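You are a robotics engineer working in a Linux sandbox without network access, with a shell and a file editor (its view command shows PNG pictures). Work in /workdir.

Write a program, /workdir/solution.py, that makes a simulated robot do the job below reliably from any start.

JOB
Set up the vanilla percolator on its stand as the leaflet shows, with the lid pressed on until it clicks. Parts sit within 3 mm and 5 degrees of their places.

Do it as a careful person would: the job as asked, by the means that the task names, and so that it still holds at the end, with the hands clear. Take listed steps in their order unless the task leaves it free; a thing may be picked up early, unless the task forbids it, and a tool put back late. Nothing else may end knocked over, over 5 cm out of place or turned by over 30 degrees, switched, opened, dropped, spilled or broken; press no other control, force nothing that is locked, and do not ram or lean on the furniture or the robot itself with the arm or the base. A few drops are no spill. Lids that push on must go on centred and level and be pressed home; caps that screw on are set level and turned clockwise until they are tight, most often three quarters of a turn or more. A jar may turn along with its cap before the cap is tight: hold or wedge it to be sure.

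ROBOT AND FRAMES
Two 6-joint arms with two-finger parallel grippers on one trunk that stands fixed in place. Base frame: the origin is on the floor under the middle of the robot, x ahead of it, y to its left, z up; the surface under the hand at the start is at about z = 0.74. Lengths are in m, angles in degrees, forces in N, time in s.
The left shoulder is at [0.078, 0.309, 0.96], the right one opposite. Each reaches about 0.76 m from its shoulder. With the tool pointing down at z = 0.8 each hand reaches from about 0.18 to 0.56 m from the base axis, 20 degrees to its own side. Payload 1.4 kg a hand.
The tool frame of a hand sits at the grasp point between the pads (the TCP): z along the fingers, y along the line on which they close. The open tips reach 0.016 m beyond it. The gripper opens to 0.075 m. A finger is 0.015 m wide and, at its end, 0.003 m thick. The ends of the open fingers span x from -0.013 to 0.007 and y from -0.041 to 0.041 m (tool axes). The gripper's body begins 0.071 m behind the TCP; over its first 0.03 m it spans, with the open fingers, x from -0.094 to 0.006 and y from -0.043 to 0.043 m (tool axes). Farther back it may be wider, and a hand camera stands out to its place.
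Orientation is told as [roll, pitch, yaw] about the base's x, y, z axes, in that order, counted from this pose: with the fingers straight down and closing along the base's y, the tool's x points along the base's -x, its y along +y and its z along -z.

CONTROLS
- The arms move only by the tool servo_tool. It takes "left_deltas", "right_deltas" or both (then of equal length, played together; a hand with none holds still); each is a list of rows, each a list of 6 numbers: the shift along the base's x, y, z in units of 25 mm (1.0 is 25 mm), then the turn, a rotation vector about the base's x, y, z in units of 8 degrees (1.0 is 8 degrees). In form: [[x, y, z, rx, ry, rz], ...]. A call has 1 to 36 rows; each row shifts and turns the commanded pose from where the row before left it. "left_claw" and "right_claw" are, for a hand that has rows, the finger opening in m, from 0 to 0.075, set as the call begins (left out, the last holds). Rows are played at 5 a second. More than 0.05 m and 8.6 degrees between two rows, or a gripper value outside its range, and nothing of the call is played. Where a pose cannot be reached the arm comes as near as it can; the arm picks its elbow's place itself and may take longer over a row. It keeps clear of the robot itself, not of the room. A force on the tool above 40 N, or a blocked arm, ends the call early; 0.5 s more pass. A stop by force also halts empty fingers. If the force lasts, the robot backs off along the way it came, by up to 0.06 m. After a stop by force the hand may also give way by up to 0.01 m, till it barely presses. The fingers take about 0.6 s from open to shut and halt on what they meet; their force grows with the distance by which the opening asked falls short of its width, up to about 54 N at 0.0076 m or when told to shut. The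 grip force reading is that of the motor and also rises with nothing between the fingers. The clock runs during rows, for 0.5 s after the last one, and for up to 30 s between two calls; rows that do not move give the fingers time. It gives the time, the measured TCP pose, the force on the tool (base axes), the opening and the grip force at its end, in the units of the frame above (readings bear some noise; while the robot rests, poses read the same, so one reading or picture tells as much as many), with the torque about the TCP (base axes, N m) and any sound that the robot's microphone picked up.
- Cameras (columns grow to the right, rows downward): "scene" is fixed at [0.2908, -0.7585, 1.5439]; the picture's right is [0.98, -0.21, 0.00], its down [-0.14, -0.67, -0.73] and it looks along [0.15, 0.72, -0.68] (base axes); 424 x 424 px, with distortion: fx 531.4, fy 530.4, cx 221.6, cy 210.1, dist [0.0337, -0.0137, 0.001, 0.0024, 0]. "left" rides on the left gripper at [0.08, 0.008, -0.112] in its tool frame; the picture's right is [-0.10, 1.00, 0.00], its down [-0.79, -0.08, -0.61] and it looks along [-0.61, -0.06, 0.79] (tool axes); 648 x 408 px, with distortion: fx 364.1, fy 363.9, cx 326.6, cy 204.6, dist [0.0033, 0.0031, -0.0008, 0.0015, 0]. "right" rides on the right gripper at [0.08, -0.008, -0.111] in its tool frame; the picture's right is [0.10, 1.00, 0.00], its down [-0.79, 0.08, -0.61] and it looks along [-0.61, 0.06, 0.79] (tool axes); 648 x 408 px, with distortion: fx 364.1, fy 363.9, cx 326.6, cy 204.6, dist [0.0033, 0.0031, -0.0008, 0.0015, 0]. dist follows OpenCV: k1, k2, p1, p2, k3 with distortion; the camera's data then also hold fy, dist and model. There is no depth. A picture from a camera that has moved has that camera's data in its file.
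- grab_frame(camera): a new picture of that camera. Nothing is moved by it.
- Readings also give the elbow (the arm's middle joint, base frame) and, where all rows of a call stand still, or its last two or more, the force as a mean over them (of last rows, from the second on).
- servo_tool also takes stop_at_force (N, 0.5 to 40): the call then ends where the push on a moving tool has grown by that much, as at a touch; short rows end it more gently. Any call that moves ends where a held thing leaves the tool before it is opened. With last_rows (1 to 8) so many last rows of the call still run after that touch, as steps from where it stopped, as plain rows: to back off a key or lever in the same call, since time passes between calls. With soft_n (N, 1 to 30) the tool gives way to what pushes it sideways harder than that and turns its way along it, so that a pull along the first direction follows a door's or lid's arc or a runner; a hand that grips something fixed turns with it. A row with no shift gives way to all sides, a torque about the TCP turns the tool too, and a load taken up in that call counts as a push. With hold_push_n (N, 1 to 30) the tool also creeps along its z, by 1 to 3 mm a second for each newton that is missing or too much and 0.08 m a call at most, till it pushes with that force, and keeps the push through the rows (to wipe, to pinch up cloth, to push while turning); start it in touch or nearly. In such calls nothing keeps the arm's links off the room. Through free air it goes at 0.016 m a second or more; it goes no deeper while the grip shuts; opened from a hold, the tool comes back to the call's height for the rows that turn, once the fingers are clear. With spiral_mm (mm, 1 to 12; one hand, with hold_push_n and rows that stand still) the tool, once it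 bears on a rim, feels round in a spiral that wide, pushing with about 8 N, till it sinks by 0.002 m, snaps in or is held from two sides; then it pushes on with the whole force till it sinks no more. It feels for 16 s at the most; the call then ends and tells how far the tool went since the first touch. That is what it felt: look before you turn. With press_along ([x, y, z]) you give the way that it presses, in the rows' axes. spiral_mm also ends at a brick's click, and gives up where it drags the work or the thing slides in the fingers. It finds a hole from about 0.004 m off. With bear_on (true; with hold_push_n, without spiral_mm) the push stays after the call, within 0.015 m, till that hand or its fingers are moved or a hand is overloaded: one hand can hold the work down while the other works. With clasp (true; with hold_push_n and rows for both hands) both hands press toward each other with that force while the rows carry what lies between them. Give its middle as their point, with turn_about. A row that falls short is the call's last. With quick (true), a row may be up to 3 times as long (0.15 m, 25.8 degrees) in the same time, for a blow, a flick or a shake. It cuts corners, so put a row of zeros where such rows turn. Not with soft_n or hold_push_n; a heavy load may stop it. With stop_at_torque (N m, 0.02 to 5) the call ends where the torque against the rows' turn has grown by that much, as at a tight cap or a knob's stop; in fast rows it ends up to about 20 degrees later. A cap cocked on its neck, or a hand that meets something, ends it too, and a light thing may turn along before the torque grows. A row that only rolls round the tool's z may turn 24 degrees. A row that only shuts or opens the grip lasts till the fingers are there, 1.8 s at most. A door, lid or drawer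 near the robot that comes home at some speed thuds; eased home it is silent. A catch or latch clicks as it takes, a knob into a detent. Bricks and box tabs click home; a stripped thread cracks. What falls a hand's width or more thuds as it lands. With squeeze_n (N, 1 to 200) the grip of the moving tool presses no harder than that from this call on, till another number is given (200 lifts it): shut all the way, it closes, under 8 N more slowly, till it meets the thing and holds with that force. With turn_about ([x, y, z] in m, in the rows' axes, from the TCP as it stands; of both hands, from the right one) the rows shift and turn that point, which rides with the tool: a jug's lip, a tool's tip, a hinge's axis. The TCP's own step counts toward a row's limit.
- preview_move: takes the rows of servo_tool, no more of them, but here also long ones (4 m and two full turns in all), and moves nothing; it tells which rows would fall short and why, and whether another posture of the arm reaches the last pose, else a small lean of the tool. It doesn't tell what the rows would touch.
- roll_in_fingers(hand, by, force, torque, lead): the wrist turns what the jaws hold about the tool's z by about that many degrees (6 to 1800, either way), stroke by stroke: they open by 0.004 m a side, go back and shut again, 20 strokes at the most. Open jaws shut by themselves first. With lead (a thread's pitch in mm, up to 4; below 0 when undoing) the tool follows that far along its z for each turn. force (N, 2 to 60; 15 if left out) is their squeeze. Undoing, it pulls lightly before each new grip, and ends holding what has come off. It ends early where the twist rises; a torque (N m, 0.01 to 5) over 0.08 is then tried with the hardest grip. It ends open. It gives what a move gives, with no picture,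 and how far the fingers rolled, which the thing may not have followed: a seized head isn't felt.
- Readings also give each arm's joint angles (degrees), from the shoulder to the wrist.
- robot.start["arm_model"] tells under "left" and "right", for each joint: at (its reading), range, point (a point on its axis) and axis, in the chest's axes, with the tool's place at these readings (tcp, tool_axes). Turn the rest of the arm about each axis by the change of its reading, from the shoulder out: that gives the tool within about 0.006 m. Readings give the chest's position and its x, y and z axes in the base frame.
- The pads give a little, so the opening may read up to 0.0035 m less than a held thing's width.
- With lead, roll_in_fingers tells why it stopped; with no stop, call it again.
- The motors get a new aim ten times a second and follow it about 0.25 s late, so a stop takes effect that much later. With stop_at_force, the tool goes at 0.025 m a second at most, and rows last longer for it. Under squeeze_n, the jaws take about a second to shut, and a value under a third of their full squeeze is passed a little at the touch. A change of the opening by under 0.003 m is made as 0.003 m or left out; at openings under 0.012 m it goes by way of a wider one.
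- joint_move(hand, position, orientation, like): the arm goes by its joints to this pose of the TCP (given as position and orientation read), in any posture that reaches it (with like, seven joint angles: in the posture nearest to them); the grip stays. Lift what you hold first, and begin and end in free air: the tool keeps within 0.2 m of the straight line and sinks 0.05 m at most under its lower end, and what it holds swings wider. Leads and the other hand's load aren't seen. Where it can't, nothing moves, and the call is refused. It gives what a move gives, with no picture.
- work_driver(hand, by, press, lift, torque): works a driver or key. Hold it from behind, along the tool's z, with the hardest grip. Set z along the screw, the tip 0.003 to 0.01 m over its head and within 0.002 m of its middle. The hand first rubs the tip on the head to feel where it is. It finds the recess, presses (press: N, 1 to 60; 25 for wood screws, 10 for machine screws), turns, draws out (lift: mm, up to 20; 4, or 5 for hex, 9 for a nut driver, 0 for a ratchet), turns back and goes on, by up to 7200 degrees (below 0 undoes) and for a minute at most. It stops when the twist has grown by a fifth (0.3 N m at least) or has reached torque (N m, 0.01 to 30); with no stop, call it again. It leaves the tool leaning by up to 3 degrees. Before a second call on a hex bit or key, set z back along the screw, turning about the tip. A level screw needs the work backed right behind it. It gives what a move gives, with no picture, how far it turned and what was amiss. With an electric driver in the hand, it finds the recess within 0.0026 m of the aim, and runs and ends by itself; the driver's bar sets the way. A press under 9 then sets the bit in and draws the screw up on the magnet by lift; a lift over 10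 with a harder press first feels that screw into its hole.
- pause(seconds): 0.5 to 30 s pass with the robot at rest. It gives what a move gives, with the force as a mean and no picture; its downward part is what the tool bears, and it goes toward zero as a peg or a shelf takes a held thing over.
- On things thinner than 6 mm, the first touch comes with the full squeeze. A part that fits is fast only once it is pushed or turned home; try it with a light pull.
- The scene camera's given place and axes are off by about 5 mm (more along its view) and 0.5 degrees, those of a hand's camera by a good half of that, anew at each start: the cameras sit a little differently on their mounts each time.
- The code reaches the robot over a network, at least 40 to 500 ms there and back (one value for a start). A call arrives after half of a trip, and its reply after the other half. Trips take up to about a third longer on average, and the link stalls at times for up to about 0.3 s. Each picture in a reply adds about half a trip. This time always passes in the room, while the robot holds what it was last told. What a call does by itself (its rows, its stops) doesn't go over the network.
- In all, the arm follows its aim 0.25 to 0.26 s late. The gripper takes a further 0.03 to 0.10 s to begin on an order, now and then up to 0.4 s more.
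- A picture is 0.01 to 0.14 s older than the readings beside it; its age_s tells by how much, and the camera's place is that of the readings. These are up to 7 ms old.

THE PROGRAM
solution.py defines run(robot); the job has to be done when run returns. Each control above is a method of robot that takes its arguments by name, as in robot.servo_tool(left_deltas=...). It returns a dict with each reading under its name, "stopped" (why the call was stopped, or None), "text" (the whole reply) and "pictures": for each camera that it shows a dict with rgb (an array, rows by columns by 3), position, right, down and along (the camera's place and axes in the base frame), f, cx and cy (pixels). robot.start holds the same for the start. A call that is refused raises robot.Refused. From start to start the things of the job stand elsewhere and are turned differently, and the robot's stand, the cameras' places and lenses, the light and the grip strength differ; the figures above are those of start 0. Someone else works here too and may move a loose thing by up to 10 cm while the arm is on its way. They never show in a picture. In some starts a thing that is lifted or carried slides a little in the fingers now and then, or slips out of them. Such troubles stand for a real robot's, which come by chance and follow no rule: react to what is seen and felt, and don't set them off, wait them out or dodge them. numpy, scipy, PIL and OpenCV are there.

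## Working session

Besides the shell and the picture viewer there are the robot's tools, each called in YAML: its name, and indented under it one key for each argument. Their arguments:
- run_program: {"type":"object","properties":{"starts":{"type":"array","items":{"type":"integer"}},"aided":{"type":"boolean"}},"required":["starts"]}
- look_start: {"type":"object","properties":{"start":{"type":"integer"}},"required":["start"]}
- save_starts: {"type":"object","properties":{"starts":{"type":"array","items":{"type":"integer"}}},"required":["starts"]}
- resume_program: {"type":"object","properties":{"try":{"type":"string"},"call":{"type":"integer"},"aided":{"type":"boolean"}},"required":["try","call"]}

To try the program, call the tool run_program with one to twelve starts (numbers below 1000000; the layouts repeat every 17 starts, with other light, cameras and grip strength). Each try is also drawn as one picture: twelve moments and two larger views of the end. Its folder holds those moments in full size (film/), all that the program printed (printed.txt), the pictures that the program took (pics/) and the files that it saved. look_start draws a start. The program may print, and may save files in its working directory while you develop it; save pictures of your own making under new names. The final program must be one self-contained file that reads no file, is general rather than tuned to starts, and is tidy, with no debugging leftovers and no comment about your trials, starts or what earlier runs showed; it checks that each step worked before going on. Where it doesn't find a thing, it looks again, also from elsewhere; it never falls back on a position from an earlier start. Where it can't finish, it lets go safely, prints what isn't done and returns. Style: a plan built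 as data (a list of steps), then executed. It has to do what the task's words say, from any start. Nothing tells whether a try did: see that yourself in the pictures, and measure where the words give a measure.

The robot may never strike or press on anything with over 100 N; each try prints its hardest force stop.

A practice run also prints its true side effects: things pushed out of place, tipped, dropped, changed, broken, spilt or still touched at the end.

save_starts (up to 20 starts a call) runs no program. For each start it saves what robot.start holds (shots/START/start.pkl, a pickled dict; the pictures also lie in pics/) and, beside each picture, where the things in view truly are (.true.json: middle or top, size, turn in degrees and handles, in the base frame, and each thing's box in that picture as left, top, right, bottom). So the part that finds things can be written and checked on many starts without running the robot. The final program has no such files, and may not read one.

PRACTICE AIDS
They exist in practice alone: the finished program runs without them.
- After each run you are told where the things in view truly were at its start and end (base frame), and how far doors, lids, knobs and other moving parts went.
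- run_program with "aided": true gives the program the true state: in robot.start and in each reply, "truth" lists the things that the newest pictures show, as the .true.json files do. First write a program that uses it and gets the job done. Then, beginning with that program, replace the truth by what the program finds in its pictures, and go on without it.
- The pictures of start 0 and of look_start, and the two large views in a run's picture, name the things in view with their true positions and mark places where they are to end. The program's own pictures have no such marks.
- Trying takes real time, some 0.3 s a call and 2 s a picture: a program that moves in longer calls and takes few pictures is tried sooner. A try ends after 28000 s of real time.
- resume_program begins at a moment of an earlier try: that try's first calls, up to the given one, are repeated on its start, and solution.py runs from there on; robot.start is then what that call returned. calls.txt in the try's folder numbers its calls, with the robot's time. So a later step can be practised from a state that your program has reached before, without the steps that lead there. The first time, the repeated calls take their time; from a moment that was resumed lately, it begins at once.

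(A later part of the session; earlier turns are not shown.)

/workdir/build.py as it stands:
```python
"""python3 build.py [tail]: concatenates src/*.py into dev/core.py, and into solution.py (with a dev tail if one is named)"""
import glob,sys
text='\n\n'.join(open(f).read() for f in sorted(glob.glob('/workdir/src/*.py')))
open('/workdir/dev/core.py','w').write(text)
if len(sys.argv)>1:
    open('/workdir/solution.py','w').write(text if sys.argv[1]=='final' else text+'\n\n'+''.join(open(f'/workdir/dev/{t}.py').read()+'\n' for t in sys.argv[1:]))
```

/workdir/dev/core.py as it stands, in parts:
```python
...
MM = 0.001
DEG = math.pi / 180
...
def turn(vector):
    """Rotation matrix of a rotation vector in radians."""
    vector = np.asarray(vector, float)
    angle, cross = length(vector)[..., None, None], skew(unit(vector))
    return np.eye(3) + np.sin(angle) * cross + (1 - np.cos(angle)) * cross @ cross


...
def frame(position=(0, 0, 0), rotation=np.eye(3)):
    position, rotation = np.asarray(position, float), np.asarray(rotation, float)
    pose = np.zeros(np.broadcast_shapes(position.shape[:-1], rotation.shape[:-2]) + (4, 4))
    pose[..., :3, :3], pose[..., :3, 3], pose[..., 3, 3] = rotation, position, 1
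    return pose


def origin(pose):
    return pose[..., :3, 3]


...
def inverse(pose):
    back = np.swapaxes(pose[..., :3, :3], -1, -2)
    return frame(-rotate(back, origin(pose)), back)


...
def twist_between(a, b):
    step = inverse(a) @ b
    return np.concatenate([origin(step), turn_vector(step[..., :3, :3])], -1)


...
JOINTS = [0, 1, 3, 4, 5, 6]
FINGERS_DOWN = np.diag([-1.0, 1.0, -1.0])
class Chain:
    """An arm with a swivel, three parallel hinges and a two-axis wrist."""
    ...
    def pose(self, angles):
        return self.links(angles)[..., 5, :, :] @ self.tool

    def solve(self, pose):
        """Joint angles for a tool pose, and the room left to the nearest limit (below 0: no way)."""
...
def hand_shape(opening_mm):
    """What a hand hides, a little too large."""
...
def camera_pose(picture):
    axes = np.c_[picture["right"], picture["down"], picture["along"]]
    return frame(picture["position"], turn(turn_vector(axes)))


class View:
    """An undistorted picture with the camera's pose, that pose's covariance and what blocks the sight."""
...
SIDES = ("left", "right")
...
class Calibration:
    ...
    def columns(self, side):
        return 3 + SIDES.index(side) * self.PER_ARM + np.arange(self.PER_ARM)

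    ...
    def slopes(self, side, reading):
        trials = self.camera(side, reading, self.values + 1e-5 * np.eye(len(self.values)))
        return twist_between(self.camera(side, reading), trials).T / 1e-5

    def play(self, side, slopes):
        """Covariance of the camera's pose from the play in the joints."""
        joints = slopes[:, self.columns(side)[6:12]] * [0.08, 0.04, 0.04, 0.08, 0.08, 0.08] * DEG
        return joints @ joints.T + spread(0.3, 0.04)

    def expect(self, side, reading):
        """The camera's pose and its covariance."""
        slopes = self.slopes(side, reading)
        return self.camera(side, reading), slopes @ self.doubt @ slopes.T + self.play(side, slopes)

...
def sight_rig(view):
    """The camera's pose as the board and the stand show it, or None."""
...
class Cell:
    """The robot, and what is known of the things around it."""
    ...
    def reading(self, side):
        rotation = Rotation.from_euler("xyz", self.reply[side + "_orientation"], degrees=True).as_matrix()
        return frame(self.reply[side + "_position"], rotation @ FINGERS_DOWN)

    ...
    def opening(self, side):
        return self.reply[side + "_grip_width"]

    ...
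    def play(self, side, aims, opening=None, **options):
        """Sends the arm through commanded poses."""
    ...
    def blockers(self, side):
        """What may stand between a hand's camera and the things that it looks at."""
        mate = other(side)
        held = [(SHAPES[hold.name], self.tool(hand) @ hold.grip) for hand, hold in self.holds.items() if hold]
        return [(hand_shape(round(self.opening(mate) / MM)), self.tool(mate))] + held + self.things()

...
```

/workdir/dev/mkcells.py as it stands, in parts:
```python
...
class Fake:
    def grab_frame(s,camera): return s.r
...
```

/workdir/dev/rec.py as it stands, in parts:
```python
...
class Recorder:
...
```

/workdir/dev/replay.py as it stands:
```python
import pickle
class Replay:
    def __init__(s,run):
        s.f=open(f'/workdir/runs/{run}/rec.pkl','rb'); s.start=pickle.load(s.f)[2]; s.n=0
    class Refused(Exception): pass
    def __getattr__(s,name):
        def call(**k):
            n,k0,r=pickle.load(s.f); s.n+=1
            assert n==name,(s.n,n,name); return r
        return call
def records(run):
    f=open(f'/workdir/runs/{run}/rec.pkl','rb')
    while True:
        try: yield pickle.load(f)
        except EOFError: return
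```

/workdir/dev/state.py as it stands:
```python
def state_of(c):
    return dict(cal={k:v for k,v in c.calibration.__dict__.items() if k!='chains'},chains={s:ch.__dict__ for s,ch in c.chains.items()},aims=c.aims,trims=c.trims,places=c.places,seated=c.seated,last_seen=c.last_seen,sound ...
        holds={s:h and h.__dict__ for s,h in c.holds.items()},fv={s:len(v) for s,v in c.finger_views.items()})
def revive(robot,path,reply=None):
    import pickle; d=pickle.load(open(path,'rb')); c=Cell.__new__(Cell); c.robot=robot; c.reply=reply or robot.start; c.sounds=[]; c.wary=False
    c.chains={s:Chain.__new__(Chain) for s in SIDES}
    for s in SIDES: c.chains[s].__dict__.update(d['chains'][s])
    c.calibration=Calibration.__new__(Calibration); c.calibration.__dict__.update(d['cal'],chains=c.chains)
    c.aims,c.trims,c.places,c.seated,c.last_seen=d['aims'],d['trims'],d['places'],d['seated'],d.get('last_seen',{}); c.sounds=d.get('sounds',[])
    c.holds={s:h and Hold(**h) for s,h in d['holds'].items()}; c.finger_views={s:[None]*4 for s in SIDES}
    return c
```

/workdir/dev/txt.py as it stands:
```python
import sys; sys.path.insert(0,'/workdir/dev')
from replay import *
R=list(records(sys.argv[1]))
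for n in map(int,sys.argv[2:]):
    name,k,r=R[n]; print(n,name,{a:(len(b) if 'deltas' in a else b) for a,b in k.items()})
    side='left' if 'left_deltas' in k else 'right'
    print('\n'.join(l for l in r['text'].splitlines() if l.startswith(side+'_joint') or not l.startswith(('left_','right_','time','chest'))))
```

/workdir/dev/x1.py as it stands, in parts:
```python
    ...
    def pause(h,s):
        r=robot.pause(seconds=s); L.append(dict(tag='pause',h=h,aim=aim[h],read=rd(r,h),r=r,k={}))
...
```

```bash
cd /workdir && export OMP_NUM_THREADS=1 OPENBLAS_NUM_THREADS=1 && cat > dev/t18.py <<'EOF'
import sys,glob,pickle; sys.path.insert(0,'/workdir/dev')
from core import *
from replay import records
np.set_printoptions(precision=1,suppress=True,linewidth=200)
def rd(r,side): return frame(r[side+'_position'],Rotation.from_euler('xyz',r[side+'_orientation'],degrees=True).as_matrix()@FINGERS_DOWN)
out=[]
for run in sys.argv[1:]:
  for n,(name,k,r) in enumerate(records(run)):
    if name=='start': aim={s:rd(r,s) for s in SIDES}; ch={s:Chain(r,s) for s in SIDES}
    elif name=='servo_tool':
        for s in SIDES:
            rows=k.get(s+'_deltas')
            if rows is None: continue
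            for row in np.array(rows): aim[s]=frame(origin(aim[s])+row[:3]*.025,turn(row[3:]*8*DEG)@aim[s][:3,:3])
            if r['stopped'] or any('out of reach' in key for key in r): aim[s]=rd(r,s); continue
            qa=ch[s].solve(aim[s])[0]/DEG; qr=np.array(r[s+'_joint angles'])[JOINTS]
            out.append((run,n,s,qa,qr,len(rows),r[s+'_wrist_force'],r[s+'_moment']))
print(ch['right'].limits.T/DEG)
for o in out:
    if (abs(o[3]-o[4]).max()>2.5 and o[5]>4) or o[3][3]>66: print(o[0][-2:],o[1],o[2][0],o[3],o[4]-o[3],o[5],o[6],o[7])
EOF
python3 dev/t18.py $(cd runs; ls -d 016*) | cut -c1-200 | sed 's/ \+/ /g' | head -90
```

```text
[[-148. -88. 2. -88. 2. -118.]
 [ 173. 118. 175. 88. 178. 118.]]
52 4 r [20.1 20. 96.7 67.3 89.1 0.7] [ 0.2 -0. -0.1 -0.2 0.2 0.1] 8 [0.1, 0.4, -1.0] [-0.01, -0.02, -0.01]
52 6 r [-18.7 20. 96.8 67.4 89.6 0.6] [ 0.1 -0. 0.1 -0.2 0.2 -0.1] 13 [0.4, -0.3, -0.2] [-0.06, 0.0, 0.0]
52 17 l [44. 41.6 62.5 79.1 89.5 -0.4] [-0.3 -0.5 0.4 -0.5 -0.1 0.2] 7 [-0.1, -0.1, 0.1] [-0.02, 0.0, -0.03]
52 19 l [14.5 17.9 99. 66.7 89.7 0.1] [ 0.3 0.3 0. -0. -0. 0.1] 13 [-0.4, 0.3, -0.4] [0.02, 0.02, 0.03]
52 28 r [26.7 55.6 41.3 67.4 93. 14.7] [-0.3 -0.3 -0.4 0.3 -0.4 -0. ] 20 [-3.7, -1.4, -0.8] [-0.01, -0.03, 0.04]
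52 78 l [ 13.1 55.4 39.2 74.9 78.3 -57.5] [ 0.2 -0.1 0.6 -0.3 -0.1 -0. ] 19 [0.2, -0.5, 0.2] [-0.03, 0.01, -0.01]
52 110 l [-24.9 55.9 80. 68.8 59.4 49.1] [ 0.2 -0.5 0.6 -0.8 0.2 0.4] 13 [-1.1, -0.6, 0.4] [-0.01, 0.01, 0.0]
52 260 l [ 15.2 41.1 46.6 72.6 39.9 -69.7] [-0.1 -0.2 0.2 -0.4 0.4 0.1] 23 [-2.6, 0.0, -0.9] [-0.02, -0.06, 0.0]
52 275 r [-10. 55.5 37. 71.4 90.1 0.7] [ 0.3 -0.4 0.6 -0.4 0. -0. ] 18 [-3.1, 0.7, -0.6] [0.0, -0.03, 0.03]
52 315 r [25.2 41.1 48.6 68. 89.1 -0.6] [ 0.3 -1.1 2.2 -1.5 0.2 0.2] 7 [7.8, 4.2, 3.3] [-0.05, 0.04, -0.07]
52 316 r [25.2 41.1 48.6 68. 89.1 -0.6] [ 0.4 -1. 2.3 -1.5 0.3 0.3] 2 [1.9, 0.6, 0.7] [-0.02, -0.01, 0.0]
52 317 r [25. 42. 46.5 69.4 88.9 -0.8] [ 0.4 -0.8 1.9 -1.2 0.5 0.3] 3 [-2.3, -0.6, -0.9] [0.01, -0.03, -0.05]
52 327 r [25.2 41.4 47.4 68.9 89.1 -0.6] [ 0.3 -1.6 3.1 -1.8 0.3 0.3] 4 [-7.4, -2.6, -3.4] [0.04, -0.05, 0.05]
53 4 r [33.2 33.5 77.3 76.1 89.7 1.2] [-0.1 -0.5 0.6 -0.5 0. -0. ] 8 [-1.4, -0.9, -0.1] [-0.01, -0.03, 0.02]
53 6 r [-0.6 20.7 96.5 70. 90.2 2.1] [ 0.3 0.2 -0.1 0.2 0.1 0.2] 12 [0.5, 0.4, 0.2] [-0.04, -0.02, -0.02]
53 17 l [30.4 26.8 85.8 72.1 87.5 3.7] [ 0.1 -0.1 0.1 -0. 0.1 -0.2] 8 [0.0, 1.1, -0.1] [0.0, -0.04, -0.02]
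53 19 l [-6. 17.2 99.5 68.3 87.9 4. ] [ 0.5 0.3 0.2 -0.2 0.2 0.2] 12 [4.7, 0.4, 0.5] [0.02, 0.03, -0.03]
53 60 l [ -0.1 55. 39.2 80.1 74.4 -67.6] [ 0.1 -0.5 0.8 -0.5 -0.1 0.4] 18 [-5.2, -0.9, -0.5] [0.0, -0.02, 0.04]
53 126 l [49.2 55.7 38.8 77.9 87.5 4.1] [ 0.1 -0.3 0.3 -0.2 0.1 0.3] 16 [-2.8, 2.7, -0.6] [-0.03, -0.05, 0.02]
54 4 r [ 9.4 18.6 98.5 68.1 88.4 -0.1] [ 0.2 0.2 -0. -0.2 0.1 0.1] 10 [1.2, 0.8, 0.0] [-0.04, 0.0, 0.01]
54 6 r [-27.5 25.2 88.9 71. 88.6 -1.5] [ 0.2 -0.1 -0.1 0.1 -0.1 0.3] 13 [-0.3, 0.9, -0.3] [-0.02, 0.03, -0.02]
54 15 l [45.5 52.2 37.5 74.6 89.6 0.9] [-0.1 -0.5 0.4 0.2 0. -0.1] 24 [-1.4, 1.9, -1.3] [-0.04, 0.01, -0.03]
54 17 l [48.1 38.3 68.1 70.5 90.6 1.2] [-0.2 0.4 -0.1 0.2 -0.1 -0.1] 8 [0.1, -0.8, 0.4] [-0.05, 0.04, -0.04]
54 19 l [22.7 23. 92.4 69.9 90.8 1.6] [ 0.3 0.2 -0.3 0.6 0.1 0. ] 12 [1.4, -0.7, 0.3] [-0.05, -0.01, -0.01]
54 57 l [ 21.3 54.5 41.8 70.6 84.4 -27.3] [-0.1 -0.8 0.8 -0.5 -0.2 -0.2] 18 [-1.4, 1.4, -0.7] [0.02, 0.0, -0.02]
54 97 l [ 7.5 42.5 69.5 67.4 97.2 90. ] [ 0.1 0.2 -0.1 0.2 -0.3 -0.3] 36 [1.5, -0.6, -0.2] [0.02, 0.04, -0.02]
54 113 l [ 36.3 35.5 79.2 69.8 112.2 104.7] [-0.2 -0.5 0.4 -0.4 -0. -0.4] 21 [-1.4, 1.5, -0.8] [-0.01, -0.03, -0.01]
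54 191 r [-9.9 45.5 60.7 66.9 88.6 -1.6] [ 0.2 -0.9 0.2 -0.1 0.4 -0.1] 15 [-2.6, 0.0, -0.9] [0.02, 0.0, 0.04]
54 205 r [ -1.6 55. 42. 83.8 102.6 94.7] [-0.2 -0.9 1. -0.4 -0.3 -0.3] 21 [-2.0, -0.1, -0.7] [0.02, 0.0, 0.03]
54 247 r [ 3.2 62.5 34. 77.1 85.7 -27.5] [ 0.4 0.8 -2.6 1.5 0.2 0.4] 15 [-3.4, -0.4, -0.6] [-0.02, 0.0, -0.01]
54 262 r [ 4.2 55.9 38.6 78.4 88.4 -1.7] [ 0.2 -1. 1.5 -1.1 -0.2 0.1] 16 [-2.2, -0.8, -0.4] [0.01, 0.05, 0.01]
54 264 r [ -4. 56. 40.3 78. 75.1 -71.8] [ 0.4 0. -0.5 0.2 0.2 0.4] 16 [-1.8, 0.4, -0.5] [0.0, 0.01, 0.02]
54 266 r [ 2.8 62.4 34.1 78.9 83.6 -53.3] [-0.1 -1.2 1.7 -1.1 -0.8 -0.3] 6 [-0.9, -0.2, 0.3] [0.02, -0.01, -0.02]
54 346 r [19.2 35.9 57.1 66.1 88.1 -2.3] [ 0.2 0.1 -0.9 0.2 0.1 0.2] 4 [3.4, 1.6, 1.7] [-0.02, 0.01, -0.02]
55 4 r [18.5 23.7 92.1 72.3 89.3 2.9] [ 0.2 -0. -0.4 0. 0.1 -0.2] 9 [0.5, 0.2, 0.9] [0.03, 0.0, -0.02]
55 6 r [-18.4 24.4 91.1 72.6 90. 3.8] [-0.1 -0. -0. -0. -0.1 -0.3] 12 [0.3, -0.4, -0.4] [0.01, -0.01, 0.01]
55 15 l [41.2 42.2 55.5 66.6 89.6 0.8] [-0.1 0.1 -1. 0.8 -0.2 -0. ] 21 [1.6, -1.1, -0.1] [0.03, 0.02, -0.02]
55 17 l [43.1 45.1 57.6 83.9 90.2 -0.5] [-0.2 -0.4 -0.2 -0.3 -0.2 0.2] 8 [1.6, 0.0, 0.2] [0.0, -0.02, 0.0]
55 19 l [14.5 20.9 95.8 70.2 90.6 -0. ] [ 0.3 0.6 -0.6 0.7 0.2 0.1] 13 [3.5, -0.9, 1.4] [0.04, 0.06, 0.03]
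55 25 l [31.7 58.7 36. 66.7 90.9 -0.2] [-0.1 -0.1 -0.6 0.5 -0.1 0.1] 14 [-2.8, 1.9, -0.3] [-0.02, -0.01, 0.02]
55 85 l [ 14.6 54. 43. 73.3 81.2 -43.1] [ 0.2 0. -0.3 0.2 -0.2 0.1] 17 [-1.9, 0.9, -0.9] [-0.03, -0.01, 0.02]
55 115 r [ 53. 59.5 39. 75.1 77.7 -50.7] [-0. -1. 1.9 -1.1 0.6 0.7] 24 [-1.4, -1.6, -1.2] [0.01, 0.02, 0.0]
56 4 r [30.3 41.4 64.8 79.5 89. -0.4] [-0.1 -0.4 0.3 -0.3 0.1 0.1] 8 [-1.2, -0.3, 0.0] [0.0, -0.03, -0.01]
56 6 r [-0.3 28.6 85.1 72.2 89.3 -0.3] [ 0.4 0.4 -0.5 0.5 0.3 0.3] 12 [2.3, -0.1, -0.5] [-0.04, 0.03, -0.01]
56 17 l [27.4 35.7 73.2 73.2 86.5 3.5] [ 0.2 -0.2 -0.2 -0.1 0.1 -0.2] 7 [-1.4, 0.6, 0.1] [-0.02, -0.02, -0.03]
56 19 l [-5. 26. 88.3 68. 86.8 3.6] [ 0.2 0.6 -0.6 0.6 0.2 -0.2] 13 [1.2, -0.6, 0.4] [-0.04, 0.04, -0.02]
56 60 l [ 2.6 56.1 38.6 71. 77.3 -39.2] [ 0.4 0.3 -1.2 0.7 0. 0.2] 17 [-1.7, -1.2, -0.4] [0.0, -0.07, 0.0]
56 132 l [48.4 49.7 43.6 68.4 86.5 3.8] [-0.2 -0.8 1. -0.6 0. -0.1] 14 [-2.4, 3.6, -1.0] [-0.01, -0.03, -0.04]
56 219 l [29.1 48.2 39. 67.5 93.5 20.1] [-0.4 0.2 -0.3 0.1 -0.6 -0.6] 12 [-0.6, 0.9, -0.8] [-0.04, 0.0, -0.03]
56 225 l [29.1 48.7 38.2 67.9 93.5 20.1] [-0.3 0.1 -0. 0. -0.4 -0.7] 12 [7.4, -3.9, 2.0] [0.01, 0.05, -0.05]
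56 231 l [29.1 48.8 38.1 67.9 93.5 20.1] [-0.3 -0.4 1.3 -0.8 -0.4 -0.4] 12 [1.7, 0.8, -0.1] [-0.02, 0.03, -0.03]
56 236 r [ 2.3 41.7 65. 66.9 89.5 -1.1] [-0.1 -0.2 0.1 -0.2 0.2 -0. ] 13 [-2.3, -0.3, -0.2] [0.0, -0.01, 0.01]
56 238 r [ 15. 51.6 52.3 75. 111.5 86.5] [-0.2 0.4 -0.7 0.5 -0.1 -0.3] 19 [-6.9, -2.3, -0.2] [0.0, -0.02, 0.01]
56 284 r [ 1.5 52.9 48.9 71.7 89.5 -1.1] [ 0.2 -0.2 -0.4 0.2 0.2 -0.2] 20 [-1.8, -1.1, 0.3] [-0.03, -0.01, 0.05]
58 4 r [25.6 28.1 85.8 74.2 88.4 4.8] [ 0.2 -0.4 0.2 -0.1 -0.1 -0.1] 8 [1.7, 0.8, 0.9] [0.0, -0.07, 0.03]
58 6 r [-10.2 22. 94.8 71.6 89.3 6.1] [ 0.1 0.7 -0.8 0.5 0. 0.2] 12 [1.2, 0.3, 0.8] [-0.02, 0.02, -0.01]
58 17 l [38.1 36.5 71.7 77.2 90.1 -1.4] [-0.2 -0.3 0.2 -0.3 -0.2 0.1] 8 [0.1, -0.6, 0.6] [-0.02, -0.01, 0.0]
58 19 l [ 5.9 19.2 98.1 68.6 90.5 -1.2] [ 0.2 0.3 -0.2 0.1 0. 0. ] 13 [0.9, -1.2, 0.1] [0.02, -0.05, -0.02]
58 56 l [ 8.7 53.8 42.9 75.2 78.9 -58.3] [ 0. -0.8 1.5 -1.1 -0.1 0.2] 18 [0.0, -0.5, 0.6] [0.02, -0.03, 0.02]
58 208 r [12.8 57.4 38.4 72.4 85.9 -8.3] [ 0.1 -0.7 1. -0. 0.1 0.2] 14 [-2.8, -0.2, 0.1] [0.02, 0.04, 0.0]
58 222 l [ 10.1 34.3 57.4 72. 39.9 -72.1] [-0.3 -0.7 0.9 -0.3 0.1 0.2] 23 [-3.0, -0.1, -1.3] [0.08, 0.02, -0.01]
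58 239 r [ 0.8 47.6 58.7 69.7 89.6 6.1] [ 0.4 0.1 -0.4 0.1 0. 0.3] 15 [-2.3, 0.9, 0.0] [0.01, -0.04, -0.02]
58 275 r [28.9 47.6 38.6 71.5 88.7 4.8] [ 0. -0.3 0.6 -0.3 0.1 -0.1] 6 [-2.2, -0.6, -0.3] [-0.01, -0.02, 0.0]
58 276 r [28.9 47.6 38.6 71.5 88.7 4.8] [-0.1 -0.4 0.7 -0.6 0.1 -0.1] 2 [0.0, -0.8, -0.1] [0.02, -0.01, -0.02]
58 287 r [28.9 48.1 37. 72.6 88.7 4.8] [ 0.1 -0.3 0.7 -0.7 0.3 -0. ] 4 [2.2, 1.8, 2.0] [0.0, 0.0, 0.01]
61 4 r [ 9.6 21.8 94.6 71.9 88.5 -1. ] [ 0.2 0. -0.4 -0.1 0.3 0.1] 10 [-0.6, -0.2, -0.1] [-0.02, 0.0, -0.01]
61 6 r [-26.2 27.9 85.5 74.8 88.4 -2.6] [ 0.2 0.1 -0.4 0.2 0.2 0.2] 12 [0.5, 0.5, -0.1] [0.01, 0.0, -0.02]
61 17 l [46.6 39.9 65.8 73.4 88.1 -0.2] [-0.1 -0.4 0.4 -0.3 0.2 0.4] 8 [-0.3, 1.2, -1.2] [-0.02, -0.01, -0.01]
61 19 l [21.3 24.9 90.1 72.5 88. -0.2] [ 0.3 0.1 0.2 -0. 0.2 0.2] 12 [1.3, -1.3, 0.6] [0.03, -0.02, 0.0]
61 28 r [ 37.4 54. 48. 66.2 84.6 -16.3] [-0.1 -0.5 0.1 0.2 0.1 -0.1] 22 [0.5, 0.5, 0.4] [-0.01, 0.03, 0.0]
61 58 l [ 20.3 58.4 34.5 76. 81.4 -28.8] [ 0. -0.4 0.5 -0.2 -0.2 -0.2] 18 [-3.0, 2.0, 0.4] [-0.04, -0.03, -0.02]
61 99 l [-20.4 51.9 82.1 67.4 60.9 65. ] [-0.1 -0.4 0.6 -0.3 0.2 0.1] 12 [-0.7, -0.2, -0.1] [0.08, -0.01, -0.04]
61 133 r [45.1 50.5 41.3 76.1 87.8 -3. ] [-0.1 -0.2 -0.3 0.5 -0.1 -0. ] 13 [-0.6, -1.1, 0.6] [0.04, 0.0, 0.04]
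61 285 r [-11.5 50.4 45.6 71.8 88.6 -2.7] [ 0.5 -0.4 -0.2 0.5 0.1 0.6] 15 [-10.2, 1.7, -3.3] [-0.01, -0.05, 0.0]
61 300 l [ 16.6 48.5 43.5 67.7 30. -66. ] [-0.1 -0.2 -0.5 0.4 0.5 0.4] 24 [-2.7, -0.4, -0.8] [0.01, 0.01, 0.03]
61 319 r [18.5 39.9 51.7 70.6 88. -3.7] [ 0.3 -0.2 -0.3 0.3 0.1 0.5] 7 [-8.4, -2.0, -4.4] [0.02, -0.09, -0.03]
61 320 r [18.5 39.9 51.7 70.6 88. -3.7] [ 0.4 0. -0.6 0.5 0.2 0.6] 2 [-2.5, -0.6, -1.2] [0.02, -0.02, -0.01]
61 321 r [18.1 39.9 52.3 70.1 87.8 -4.2] [ 0.6 -0.1 -0.3 0.5 0.3 1. ] 3 [-4.9, -0.6, -1.7] [0.02, 0.0, 0.0]
61 331 r [18.5 40.1 50.6 71.5 88. -3.7] [ 0.5 -0. -0.8 0.6 0.4 0.6] 4 [4.9, 1.3, 1.7] [-0.05, 0.01, -0.01]
64 17 l [38.4 33.7 76.3 73.2 87.9 -2.7] [ 0.3 -0.5 0.4 -0.3 0.2 0.3] 7 [-0.5, 0.6, -1.0] [0.02, -0.02, 0.01]
64 57 l [ 6.7 58.2 34.7 80.2 75.1 -73.6] [ 0.1 -0.5 0.7 -0.6 0.1 0.2] 19 [-3.4, 0.6, -1.4] [0.04, -0.04, 0.04]
64 243 l [ 9.5 32.9 60.6 69.6 37.5 -74.9] [-0.4 -0.1 0.2 0.1 0.2 -0.1] 23 [-1.8, 0.2, -1.2] [0.0, 0.02, 0.03]
64 265 r [-1.6 57.5 39.7 70.3 91.3 1.2] [ 0.1 -0. 1.6 -0.5 0.3 -0.4] 18 [-5.4, 1.2, -2.3] [-0.02, -0.04, -0.04]
64 269 r [-1.7 55.2 40.1 72.1 91.3 1.2] [ 0. -0.5 1.4 -1. 0.3 -0.3] 5 [-7.4, 0.2, -1.1] [-0.03, -0.05, 0.0]
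64 271 r [ -9.8 53.4 45.3 70.4 77.9 -68.8] [ 0.2 0.5 -0.2 -0.1 0.7 -0. ] 16 [-0.8, 0.5, -0.1] [0.0, -0.02, -0.05]
64 273 r [ -2.1 60.9 33. 73.8 89.9 -11.7] [-0.4 -0. 0.3 -3.2 -0.2 -0.4] 14 [-9.4, 0.8, -1.7] [0.01, -0.23, 0.05]
64 277 r [-1.4 57.7 35.6 74.3 91.3 1.2] [-0.3 -1.5 1.8 -1.4 0.1 -0.3] 5 [-3.0, 0.7, -0.5] [-0.08, -0.01, 0.07]
64 279 r [ 9.7 55.1 44.8 67.5 112.9 73.6] [-0.4 1. -0.7 0.1 -0.4 -0.8] 16 [2.4, 0.8, -0.2] [0.01, 0.02, 0.0]
```

```bash
cd /workdir && ls runs/016_start64 runs/016_start64/film && python3 dev/t18.py 016_start64 016_start65 | cut -c1-200 | sed 's/ \+/ /g' | tail -22; python3 dev/txt.py 016_start64 287 | cut -c1-300
```

```text
runs/016_start64:
calls.txt
film
film.png
fits.pkl
log.txt
pics
printed.txt
rec.pkl
solution.py
state_119.pkl
state_150.pkl
state_226.pkl
state_26.pkl
state_263.pkl
state_266.pkl
state_272.pkl
state_274.pkl
state_280.pkl
state_315.pkl
state_322.pkl
state_55.pkl
state_86.pkl

runs/016_start64/film:
00_0s.png
01_27s.png
02_70s.png
03_101s.png
04_132s.png
05_165s.png
06_199s.png
07_254s.png
08_317s.png
09_393s.png
10_489s.png
11_581s.png
64 265 r [-1.6 57.5 39.7 70.3 91.3 1.2] [ 0.1 -0. 1.6 -0.5 0.3 -0.4] 18 [-5.4, 1.2, -2.3] [-0.02, -0.04, -0.04]
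64 269 r [-1.7 55.2 40.1 72.1 91.3 1.2] [ 0. -0.5 1.4 -1. 0.3 -0.3] 5 [-7.4, 0.2, -1.1] [-0.03, -0.05, 0.0]
64 271 r [ -9.8 53.4 45.3 70.4 77.9 -68.8] [ 0.2 0.5 -0.2 -0.1 0.7 -0. ] 16 [-0.8, 0.5, -0.1] [0.0, -0.02, -0.05]
64 273 r [ -2.1 60.9 33. 73.8 89.9 -11.7] [-0.4 -0. 0.3 -3.2 -0.2 -0.4] 14 [-9.4, 0.8, -1.7] [0.01, -0.23, 0.05]
64 277 r [-1.4 57.7 35.6 74.3 91.3 1.2] [-0.3 -1.5 1.8 -1.4 0.1 -0.3] 5 [-3.0, 0.7, -0.5] [-0.08, -0.01, 0.07]
64 279 r [ 9.7 55.1 44.8 67.5 112.9 73.6] [-0.4 1. -0.7 0.1 -0.4 -0.8] 16 [2.4, 0.8, -0.2] [0.01, 0.02, 0.0]
64 281 r [-1.4 60.7 33.3 73.4 91.3 1.2] [ 0.1 0.4 -1. -3.7 0.3 -0.1] 16 [-10.8, 0.3, -2.7] [-0.03, -0.35, 0.04]
64 283 r [-1.3 53.8 42.9 70.9 91.3 1.2] [ 0.1 1.1 -1. 0.7 0.3 -0.1] 5 [9.5, -1.2, 1.8] [0.03, 0.04, -0.06]
64 285 r [ -9.4 52.1 47.6 69.3 77.9 -68.8] [ 0.1 0.5 -0.5 0.1 0.4 0.1] 16 [-1.4, 0.7, -0.8] [-0.02, 0.01, -0.05]
64 287 r [ 5.2 59.2 32.3 77.3 104.9 70. ] [-0.2 0.9 -1.2 -7.2 -0.2 -0.5] 29 [-9.7, -1.7, -3.9] [0.05, -0.63, 0.03]
64 306 l [38.3 33.4 76.9 73.1 87.9 -3. ] [-0.3 -0.6 0.6 -0.7 -0.2 0.1] 8 [0.5, -0.4, 1.1] [0.0, -0.02, -0.01]
64 317 r [-1.6 57.6 39.6 70.2 91.3 1.2] [-0.4 -0. 1.6 -1. -0.2 -0.7] 16 [-7.2, -0.8, -2.3] [-0.01, -0.08, 0.02]
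64 319 r [-1.6 51.5 47. 69. 91.3 1.2] [-0.3 1. -0.6 0.3 -0.2 -0.5] 5 [3.9, -0.3, -0.1] [0.01, 0.04, 0.02]
64 321 r [ 5.4 55.9 40.5 72.4 104.9 70.1] [-0.3 1.1 -2. 0.8 -0.4 -0.6] 16 [-0.3, 0.2, 1.0] [0.03, -0.01, 0.02]
64 323 r [ -1.8 61. 32.7 73.9 89.9 -11.6] [ 0. 0.6 -0.9 -4.2 0.4 -0.1] 18 [-8.9, 0.4, -2.8] [-0.04, -0.42, -0.01]
65 4 r [ 9. 26.4 87.1 69.9 88.9 4.8] [ 0.2 -0.5 0.1 -0.3 0.1 -0.5] 9 [-0.7, -0.3, -0.2] [-0.03, -0.07, 0.0]
65 6 r [-24.3 34.3 74.8 74.1 89.6 6.4] [ 0.1 -0.4 0.2 -0. -0.1 -0.3] 13 [-0.8, 1.6, -0.5] [0.02, 0.02, 0.03]
65 17 l [42.8 50.7 46.6 81.7 89.1 2. ] [ 0.1 -0. -0.1 0.1 0.2 -0.2] 8 [-1.3, 0.9, -0.8] [-0.01, -0.03, -0.02]
65 19 l [19.1 34.9 74.3 78.1 89.6 2.7] [ 0.2 0.6 -0.4 0.2 -0.1 -0.2] 12 [1.3, -0.5, 0.4] [0.0, 0.05, -0.04]
65 21 l [24.5 40.7 61.9 69.6 89.6 2.8] [-0.1 -0.2 -0. 0.3 -0. -0.1] 8 [0.2, 0.2, 0.1] [0.02, 0.01, -0.01]
65 47 l [33.6 45.3 57.7 72.1 89.6 3. ] [-0.3 -0.3 0.6 -0.5 0. -0.3] 18 [-1.1, 2.3, -0.5] [-0.01, -0.02, 0.01]
65 49 l [ 45.6 55.1 44.2 81. 111.5 89.8] [-0.4 0.3 -0.6 0.2 -0.3 -0.3] 19 [4.9, -5.8, 2.1] [0.05, 0.07, 0.03]
287 servo_tool {'right_deltas': 29, 'right_claw': 0.075}
right_joint angles: [5.0, 60.1, 0.0, 31.1, 70.1, 104.7, 69.5]
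right joints allow a turn about the tool's z of: [40.0, -10.0]
```

View /workdir/runs/016_start64/film/10_489s.png

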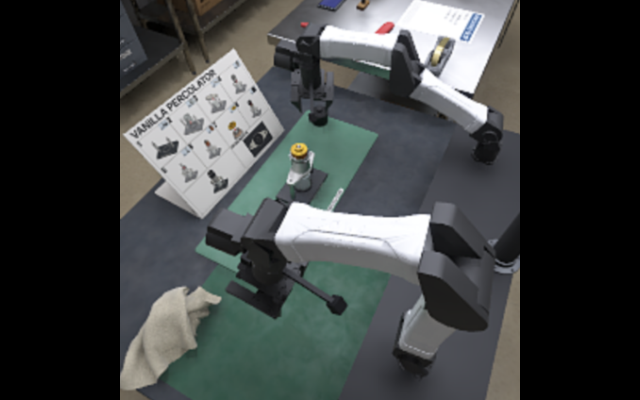

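```bash
cd /workdir && export OMP_NUM_THREADS=1 OPENBLAS_NUM_THREADS=1 && cat > dev/t19.py <<'EOF'
import sys,glob,pickle; sys.path.insert(0,'/workdir/dev')
from core import *
import core
from replay import records
exec(open('/workdir/dev/state.py').read())
np.set_printoptions(precision=1,suppress=True,linewidth=200)
run,st,a,b=sys.argv[1],sys.argv[2],int(sys.argv[3]),int(sys.argv[4])
class R: start=None
c=revive(R,f'/workdir/runs/{run}/state_{st}.pkl',{'a':1}); cal=c.calibration
for n,(name,k,r) in enumerate(records(run)):
    if name!='grab_frame': c.reply=r; continue
    if not a<=n<=b: continue
    side=k['camera']; v=View(r['pictures'][side]); reading=v.reading@inverse(cal.mounts[side]); v.side=side; v.hand=(hand_shape(round(c.opening(side)/MM)),cal.tools[side]); v.blockers=c.blockers(side)
    v.pose,d0=cal.expect(side,reading); v.doubt=d0; f0=sight_rig(v)
    S=cal.slopes(side,reading)[:,cal.columns(side)[6:12]]
    v.doubt=d0+S@S.T*(1.2*DEG)**2; f=sight_rig(v)
    q=c.chains[side].solve(reading)[0]/DEG
    if f:
        tw=twist_between(v.pose,f.cameras[0]); K=f.knowledge[0]; dq=np.linalg.solve(S.T@K@S+np.eye(6)/(2*DEG)**2,S.T@K@tw)
        print(n,side[0],q,'narrow',f0 and '%.2f'%f0.quality,'q%.2f m%d'%(f.quality,f.matched[0]),tw[:3]*1e3,tw[3:]/DEG,'dq',dq/DEG)
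    else: print(n,side[0],q,'none')
print(cal.values[cal.columns('right')][6:16]/DEG,cal.values[cal.columns('left')][6:16]/DEG)
EOF
python3 dev/t19.py 016_start64 263 225 324 | sed 's/ \+/ /g'
```

```text
225 r [ 32.7 14.2 147.3 -72.3 94. 0.6] none
226 l [ 12.9 30.6 75.7 47.1 31.2 -64.9] none
229 r [ 18.3 27.9 85.9 53.7 89.7 -12.3] narrow 0.78 q0.78 m346 [ 1.1 0.8 -0.3] [ 0.1 0. -0.1] dq [ 0.2 -0. -0.1 0.2 0.1 0.1]
232 r [ 16.5 23.5 125.8 -13.1 85.7 -7.1] narrow 0.61 q0.61 m241 [0.2 0.1 0.6] [ 0.1 0.2 -0.1] dq [ 0.1 0.1 -0.2 0.1 -0. -0.1]
235 r [ 16.6 30.6 121.5 -16.1 85.3 -6.7] narrow 0.56 q0.56 m198 [-0.6 0.3 0.7] [-0. 0. -0.1] dq [-0. 0.1 -0.2 0.1 0. -0.1]
240 r [ 17.3 28.5 117.6 -9.9 85.7 -6. ] narrow 0.59 q0.59 m233 [-1. -0.2 -0.5] [ 0. -0.1 0. ] dq [-0.2 -0. 0. 0. -0. -0.1]
244 r [32.1 24.7 81.1 29.4 92.5 2.1] none
245 l [ 9. 32.8 60.8 69.9 37.4 -75.1] none
249 r [32.1 25. 83.9 26.6 92.2 2.3] none
250 l [ 9. 32.8 60.8 70. 37.4 -75.1] none
262 r [32. 17.3 91. 25.8 92.2 2.7] none
263 l [ 9. 32.9 60.7 70. 37.4 -75.1] none
266 r [-1.5 57.3 41.4 69.5 91.7 0.9] none
268 r [-1.6 44.8 64. 50.7 91.8 1. ] none
270 r [-1.7 54.4 42.6 70.7 91.7 0.9] none
272 r [ -9.6 54. 44.9 70.3 78.5 -68.8] narrow None q0.77 m152 [2.9 2. 1.8] [0.6 0.6 0.5] dq [ 0.5 -0.1 0.3 0.6 0.4 0.3]
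274 r [ -2.4 60.6 33.7 70.1 89.7 -12.1] none
276 r [-1.4 47.5 61.8 52.4 91.7 1.1] none
278 r [-1.5 56. 38.6 72.5 91.6 0.9] none
280 r [ 9.5 56.2 43.9 67.9 112.8 72.9] none
282 r [-1.2 60.6 33. 69. 91.7 1.2] none
284 r [-1.2 54.8 41.7 71.2 91.6 1.1] none
286 r [ -9.3 52.7 47.1 69.4 78.2 -68.7] narrow None q0.79 m156 [2.5 2.1 1.1] [0.5 0.5 0.4] dq [ 0.4 -0.1 0.2 0.5 0.4 0.3]
288 r [ 5.2 60.2 31.1 70.2 105. 69.6] none
290 r [ -1.3 19.7 107.9 15.3 92.3 1.3] none
292 r [32.6 16.1 93.8 47.7 91.2 1.6] narrow 0.75 q0.75 m450 [-0.6 -0.2 0.1] [ 0. -0.1 0. ] dq [-0.1 0. 0. -0. 0.1 -0. ]
294 r [29.3 20.6 95.6 62.5 90.4 1.5] narrow 0.75 q0.75 m276 [0. 0.7 0.4] [-0.1 0.1 -0.2] dq [ 0.1 0.1 -0.2 -0. 0.1 -0.1]
296 r [ -9.6 15.1 104.2 61. 91.4 1.2] none
298 r [ 6. 12.8 104.4 48.4 91.6 1.8] narrow 0.75 q0.75 m305 [-0.3 -0. 0.1] [ 0.1 -0.1 0.1] dq [-0.1 0.1 -0.1 0.1 0.1 0. ]
300 r [-6.5 22.4 93.6 41.6 91.9 1.1] none
302 r [21.3 33.5 79.9 40.9 91.5 1.4] narrow 0.69 q0.70 m252 [-1.4 0.4 -0.9] [ 0. -0.1 0. ] dq [-0.2 -0.1 -0. 0.2 0. -0.1]
305 l [38. 28.1 76.5 56.3 87.7 -2.6] narrow 0.75 q0.75 m348 [ 0.9 -0.7 -0.3] [-0.1 0.1 -0. ] dq [-0.2 -0.2 0.3 -0.2 0. -0. ]
307 l [37.9 32.6 77.8 72.2 87.6 -2.9] narrow 0.71 q0.71 m346 [0.2 0.1 0.6] [-0.1 0.1 0. ] dq [-0. 0.1 -0. -0.1 0.1 0. ]
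309 l [ 4.9 17.1 101.7 65.1 88.5 -1.9] narrow 0.69 q0.70 m247 [-0.5 1.9 0.7] [ 0.1 -0.1 0.1] dq [ 0.1 0.4 -0.5 0.2 -0. 0.1]
311 l [15.7 18. 97.2 53.3 88.3 -2. ] narrow 0.72 q0.72 m340 [ 0.7 -0.1 -0. ] [ 0. 0.1 -0.1] dq [-0.2 0. -0. 0. -0. -0. ]
313 l [ 2.2 24.6 90.6 46.1 88.8 -2. ] none
315 l [27.2 44.3 62. 51.3 88.1 -2.4] narrow 0.67 q0.68 m209 [ 0.9 0. -1.5] [-0. 0.2 -0.1] dq [-0.2 -0.4 0.4 -0.1 0. 0. ]
318 r [-1.9 57.3 41.5 68.9 91.2 0.6] none
320 r [-1.8 52.3 46.9 68.9 91.2 0.7] none
322 r [ 5.3 57.1 38.3 73.4 104.8 69.7] none
324 r [ -1.8 61.1 32.8 69. 90.3 -11.7] none
[-0.1 0.4 0.3 5.5 -1.5 -0.1 0. 0.1 0.3 0.8] [0.2 0.4 0.3 2.1 1.1 3.4 0.1 0.1 0.3 0.5]
```

```bash
cd /workdir && export OMP_NUM_THREADS=1 OPENBLAS_NUM_THREADS=1 && python3 - <<'EOF'
s=open('/workdir/dev/t19.py').read()
s=s.replace("class R: start=None","class R: start=None\nimport inspect as _i\nexec(_i.getsource(core.sight_rig).replace('(0.55, 120)','(0.45, 30)'))") if False else s
s=s.replace("run,st,a,b=","src=open('/workdir/src/f_calib.py').read(); src=src[src.index('def sight_rig'):src.index('def sight_fingers')]; exec(src.replace('(0.55, 120)','(0.45, 30)'))\nrun,st,a,b=")
open('/workdir/dev/t19.py','w').write(s)
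EOF
python3 dev/t19.py 016_start64 263 266 324 | sed 's/ \+/ /g' | grep -v " l "
```

```text
266 r [-1.5 57.3 41.4 69.5 91.7 0.9] narrow None q0.57 m49 [-1. -2.4 -1.4] [ 1.1 0.6 -0.1] dq [-0.1 0. 0.6 0.6 -0.3 -0.5]
268 r [-1.6 44.8 64. 50.7 91.8 1. ] narrow None q0.72 m55 [-1.9 10. -0.7] [-3.1 0.1 -0.2] dq [-0.1 -1.1 -1.1 -0.9 -0.2 -0.3]
270 r [-1.7 54.4 42.6 70.7 91.7 0.9] narrow None q0.64 m63 [-3.9 -6.7 0.2] [2.4 1.1 0. ] dq [-0.4 0.4 1.4 0.7 -0.7 -1.1]
272 r [ -9.6 54. 44.9 70.3 78.5 -68.8] narrow None q0.77 m152 [2.9 2. 1.8] [0.6 0.6 0.5] dq [ 0.5 -0.1 0.3 0.6 0.4 0.3]
274 r [ -2.4 60.6 33.7 70.1 89.7 -12.1] narrow None q0.60 m55 [ 0. -2.6 -3.5] [1.6 0.3 0.4] dq [-0.2 -0. 0.7 1.1 -0. -0.1]
276 r [-1.4 47.5 61.8 52.4 91.7 1.1] none
278 r [-1.5 56. 38.6 72.5 91.6 0.9] narrow None q0.60 m58 [-1.6 -7.9 0.2] [3.5 0.5 0.1] dq [-0.2 0.7 1.4 1.4 -0.2 -0.4]
280 r [ 9.5 56.2 43.9 67.9 112.8 72.9] none
282 r [-1.2 60.6 33. 69. 91.7 1.2] narrow None q0.56 m44 [ 0.8 -3. -3.5] [ 2. 0.2 -0. ] dq [ 0.1 0. 0.8 1.2 -0. -0.1]
284 r [-1.2 54.8 41.7 71.2 91.6 1.1] narrow None q0.68 m62 [-5.1 10. -7.2] [-4. 0.5 -0.2] dq [-0.5 -1.9 -1.1 -0.9 -0.6 -0.9]
286 r [ -9.3 52.7 47.1 69.4 78.2 -68.7] narrow None q0.79 m156 [2.5 2.1 1.1] [0.5 0.5 0.4] dq [ 0.4 -0.1 0.2 0.5 0.4 0.3]
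288 r [ 5.2 60.2 31.1 70.2 105. 69.6] none
290 r [ -1.3 19.7 107.9 15.3 92.3 1.3] none
292 r [32.6 16.1 93.8 47.7 91.2 1.6] narrow 0.75 q0.75 m450 [-0.6 -0.2 0.1] [ 0. -0.1 0. ] dq [-0.1 0. 0. -0. 0.1 -0. ]
294 r [29.3 20.6 95.6 62.5 90.4 1.5] narrow 0.75 q0.75 m276 [0. 0.7 0.4] [-0.1 0.1 -0.2] dq [ 0.1 0.1 -0.2 -0. 0.1 -0.1]
296 r [ -9.6 15.1 104.2 61. 91.4 1.2] narrow 0.71 q0.73 m119 [1.7 0.3 0.2] [-0.1 -0. -0.2] dq [ 0.4 -0. -0. -0.1 0.1 0.2]
298 r [ 6. 12.8 104.4 48.4 91.6 1.8] narrow 0.75 q0.75 m305 [-0.3 -0. 0.1] [ 0.1 -0.1 0.1] dq [-0.1 0.1 -0.1 0.1 0.1 0. ]
300 r [-6.5 22.4 93.6 41.6 91.9 1.1] narrow 0.67 q0.69 m62 [-0.1 -1. -0. ] [-0.2 0.3 -0. ] dq [ 0. -0.2 0.4 -0.3 -0.2 -0.2]
302 r [21.3 33.5 79.9 40.9 91.5 1.4] narrow 0.69 q0.70 m252 [-1.4 0.4 -0.9] [ 0. -0.1 0. ] dq [-0.2 -0.1 -0. 0.2 0. -0.1]
318 r [-1.9 57.3 41.5 68.9 91.2 0.6] narrow None q0.55 m45 [-1.2 -9. 0.4] [3.7 0.3 0.3] dq [-0.2 0.8 1.5 1.4 -0.1 -0.2]
320 r [-1.8 52.3 46.9 68.9 91.2 0.7] narrow None q0.66 m65 [-2.8 -2.1 -1.3] [0.5 0.3 0.1] dq [-0.4 -0.2 0.7 0.2 -0.3 -0.4]
322 r [ 5.3 57.1 38.3 73.4 104.8 69.7] none
324 r [ -1.8 61.1 32.8 69. 90.3 -11.7] narrow None q0.58 m51 [ 2.5 -2.1 -3.5] [1.9 0.5 0.2] dq [ 0.2 -0.1 0.7 1.3 0.1 -0. ]
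[-0.1 0.4 0.3 5.5 -1.5 -0.1 0. 0.1 0.3 0.8] [0.2 0.4 0.3 2.1 1.1 3.4 0.1 0.1 0.3 0.5]
```

```bash
cd /workdir && cat > dev/x8.py <<'EOF'
def run(robot):
    robot=Recorder(robot); c=Cell(robot); np.set_printoptions(precision=1,suppress=True,linewidth=200); out=open('log.txt','w')
    def shots(side,k):
        ims=[]; 
        for i in range(k):
            p=robot.grab_frame(camera=side)['pictures'][side]; g=np.float32(p['rgb'][:130].mean(2)); ims.append(g)
            q=c.chains[side].solve(camera_pose(p)@inverse(c.calibration.mounts[side]))[0]/DEG
            print('   shot',q,'pitch %.1f'%q[1:4].sum(),'px',np.array(cv2.phaseCorrelate(ims[0],g)[0]),p['age_s'],file=out)
    for side,goals in (('right',[[-2.1,60.9,33,73.8,89.9,-11.7],[-1.4,47,62,52,91,1],[-1.4,57.7,35.6,74.3,91.3,1.2],[5.2,59.2,32.3,77.3,104.9,70]]),):
        ch=c.chains[side]
        for n,g in zip((26,5,5,20),goals):
            q0=ch.solve(c.aims[side])[0]; s=np.linspace(0,1,n+1)[1:,None]; s=s*s*(3-2*s)
            c.play(side,ch.pose(q0+(np.radians(g)-q0)*s)); r=c.reply
            print('aim',g,'got',np.array(r[side+'_joint angles'])[JOINTS]-g,r[side+'_wrist_force'],r['time'],file=out); shots(side,5)
            for k in range(2):
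                r=robot.pause(seconds=1.0); print(' pause',np.array(r[side+'_joint angles'])[JOINTS]-g,r[side+'_wrist_force'],r['time'],file=out)
            shots(side,3); out.flush()
EOF
python3 build.py rec x8
```

```text
(no output)
```

run_program:
  starts: [64]

```text
start 64: the program ran to its end; ended at 33 s after 44 calls; force stops 0; side effects: none; picture: runs/018_start64/film.png
truly, at the start (base frame, m): receiving beaker middle [0.456, 0.294, 0.773], turned -32.0 degrees; bridge plate middle [0.59, 0.16, 0.76], turned -90.0 degrees; percolator body middle [0.445, 0.136, 0.793], turned -57.0 degrees; stemmed sieve middle [0.407, 0.044, 0.789], turned 153.0 degrees; vanilla basket middle [0.434, -0.404, 0.761], turned -4.0 degrees; spreader disc middle [0.507, -0.162, 0.754], turned -116.0 degrees; percolator lid middle [0.601, -0.326, 0.776], turned -159.0 degrees; cheesecloth middle [0.58, 0.459, 0.768], its own corners [[0.564, 0.44, 0.749], [0.523, 0.351, 0.744], [0.556, 0.523, 0.77], [0.62, 0.607, 0.741]], 21% lying open; percolator stand middle [0.51, -0.04, 0.799], turned -90.0 degrees; percolator board middle [0.53, -0.04, 0.76], turned -90.0 degrees; tape dispenser middle [0.3, -0.6, 0.936], turned 90.0 degrees
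truly, at the end (base frame, m): receiving beaker middle [0.456, 0.294, 0.773], turned -32.0 degrees; bridge plate middle [0.59, 0.16, 0.76], turned -90.0 degrees; percolator body middle [0.445, 0.136, 0.793], turned -57.0 degrees; stemmed sieve middle [0.407, 0.044, 0.789], turned 153.0 degrees; vanilla basket middle [0.434, -0.404, 0.761], turned -4.0 degrees; spreader disc middle [0.507, -0.162, 0.754], turned -116.0 degrees; percolator lid middle [0.601, -0.326, 0.776], turned -159.0 degrees; percolator stand middle [0.51, -0.04, 0.799], turned -90.0 degrees; percolator board middle [0.53, -0.04, 0.76], turned -90.0 degrees; percolator leaflet middle [0.799, -0.029, 0.873], turned -93.0 degrees; stapler middle [0.51, -0.61, 0.916], turned 80.0 degrees; cheesecloth middle [0.58, 0.459, 0.768], its own corners [[0.564, 0.44, 0.749], [0.523, 0.351, 0.744], [0.556, 0.523, 0.77], [0.62, 0.607, 0.741]], 21% lying open; stapler arm middle [0.51, -0.609, 0.941], turned to -0.0 degrees (shut 0.0, open 9.0)
truly, parts that move: stapler arm turns from 0 (shut) to 9 (open) degrees: -0 at the start, -0 to -0 on the way, -0 at the end
```

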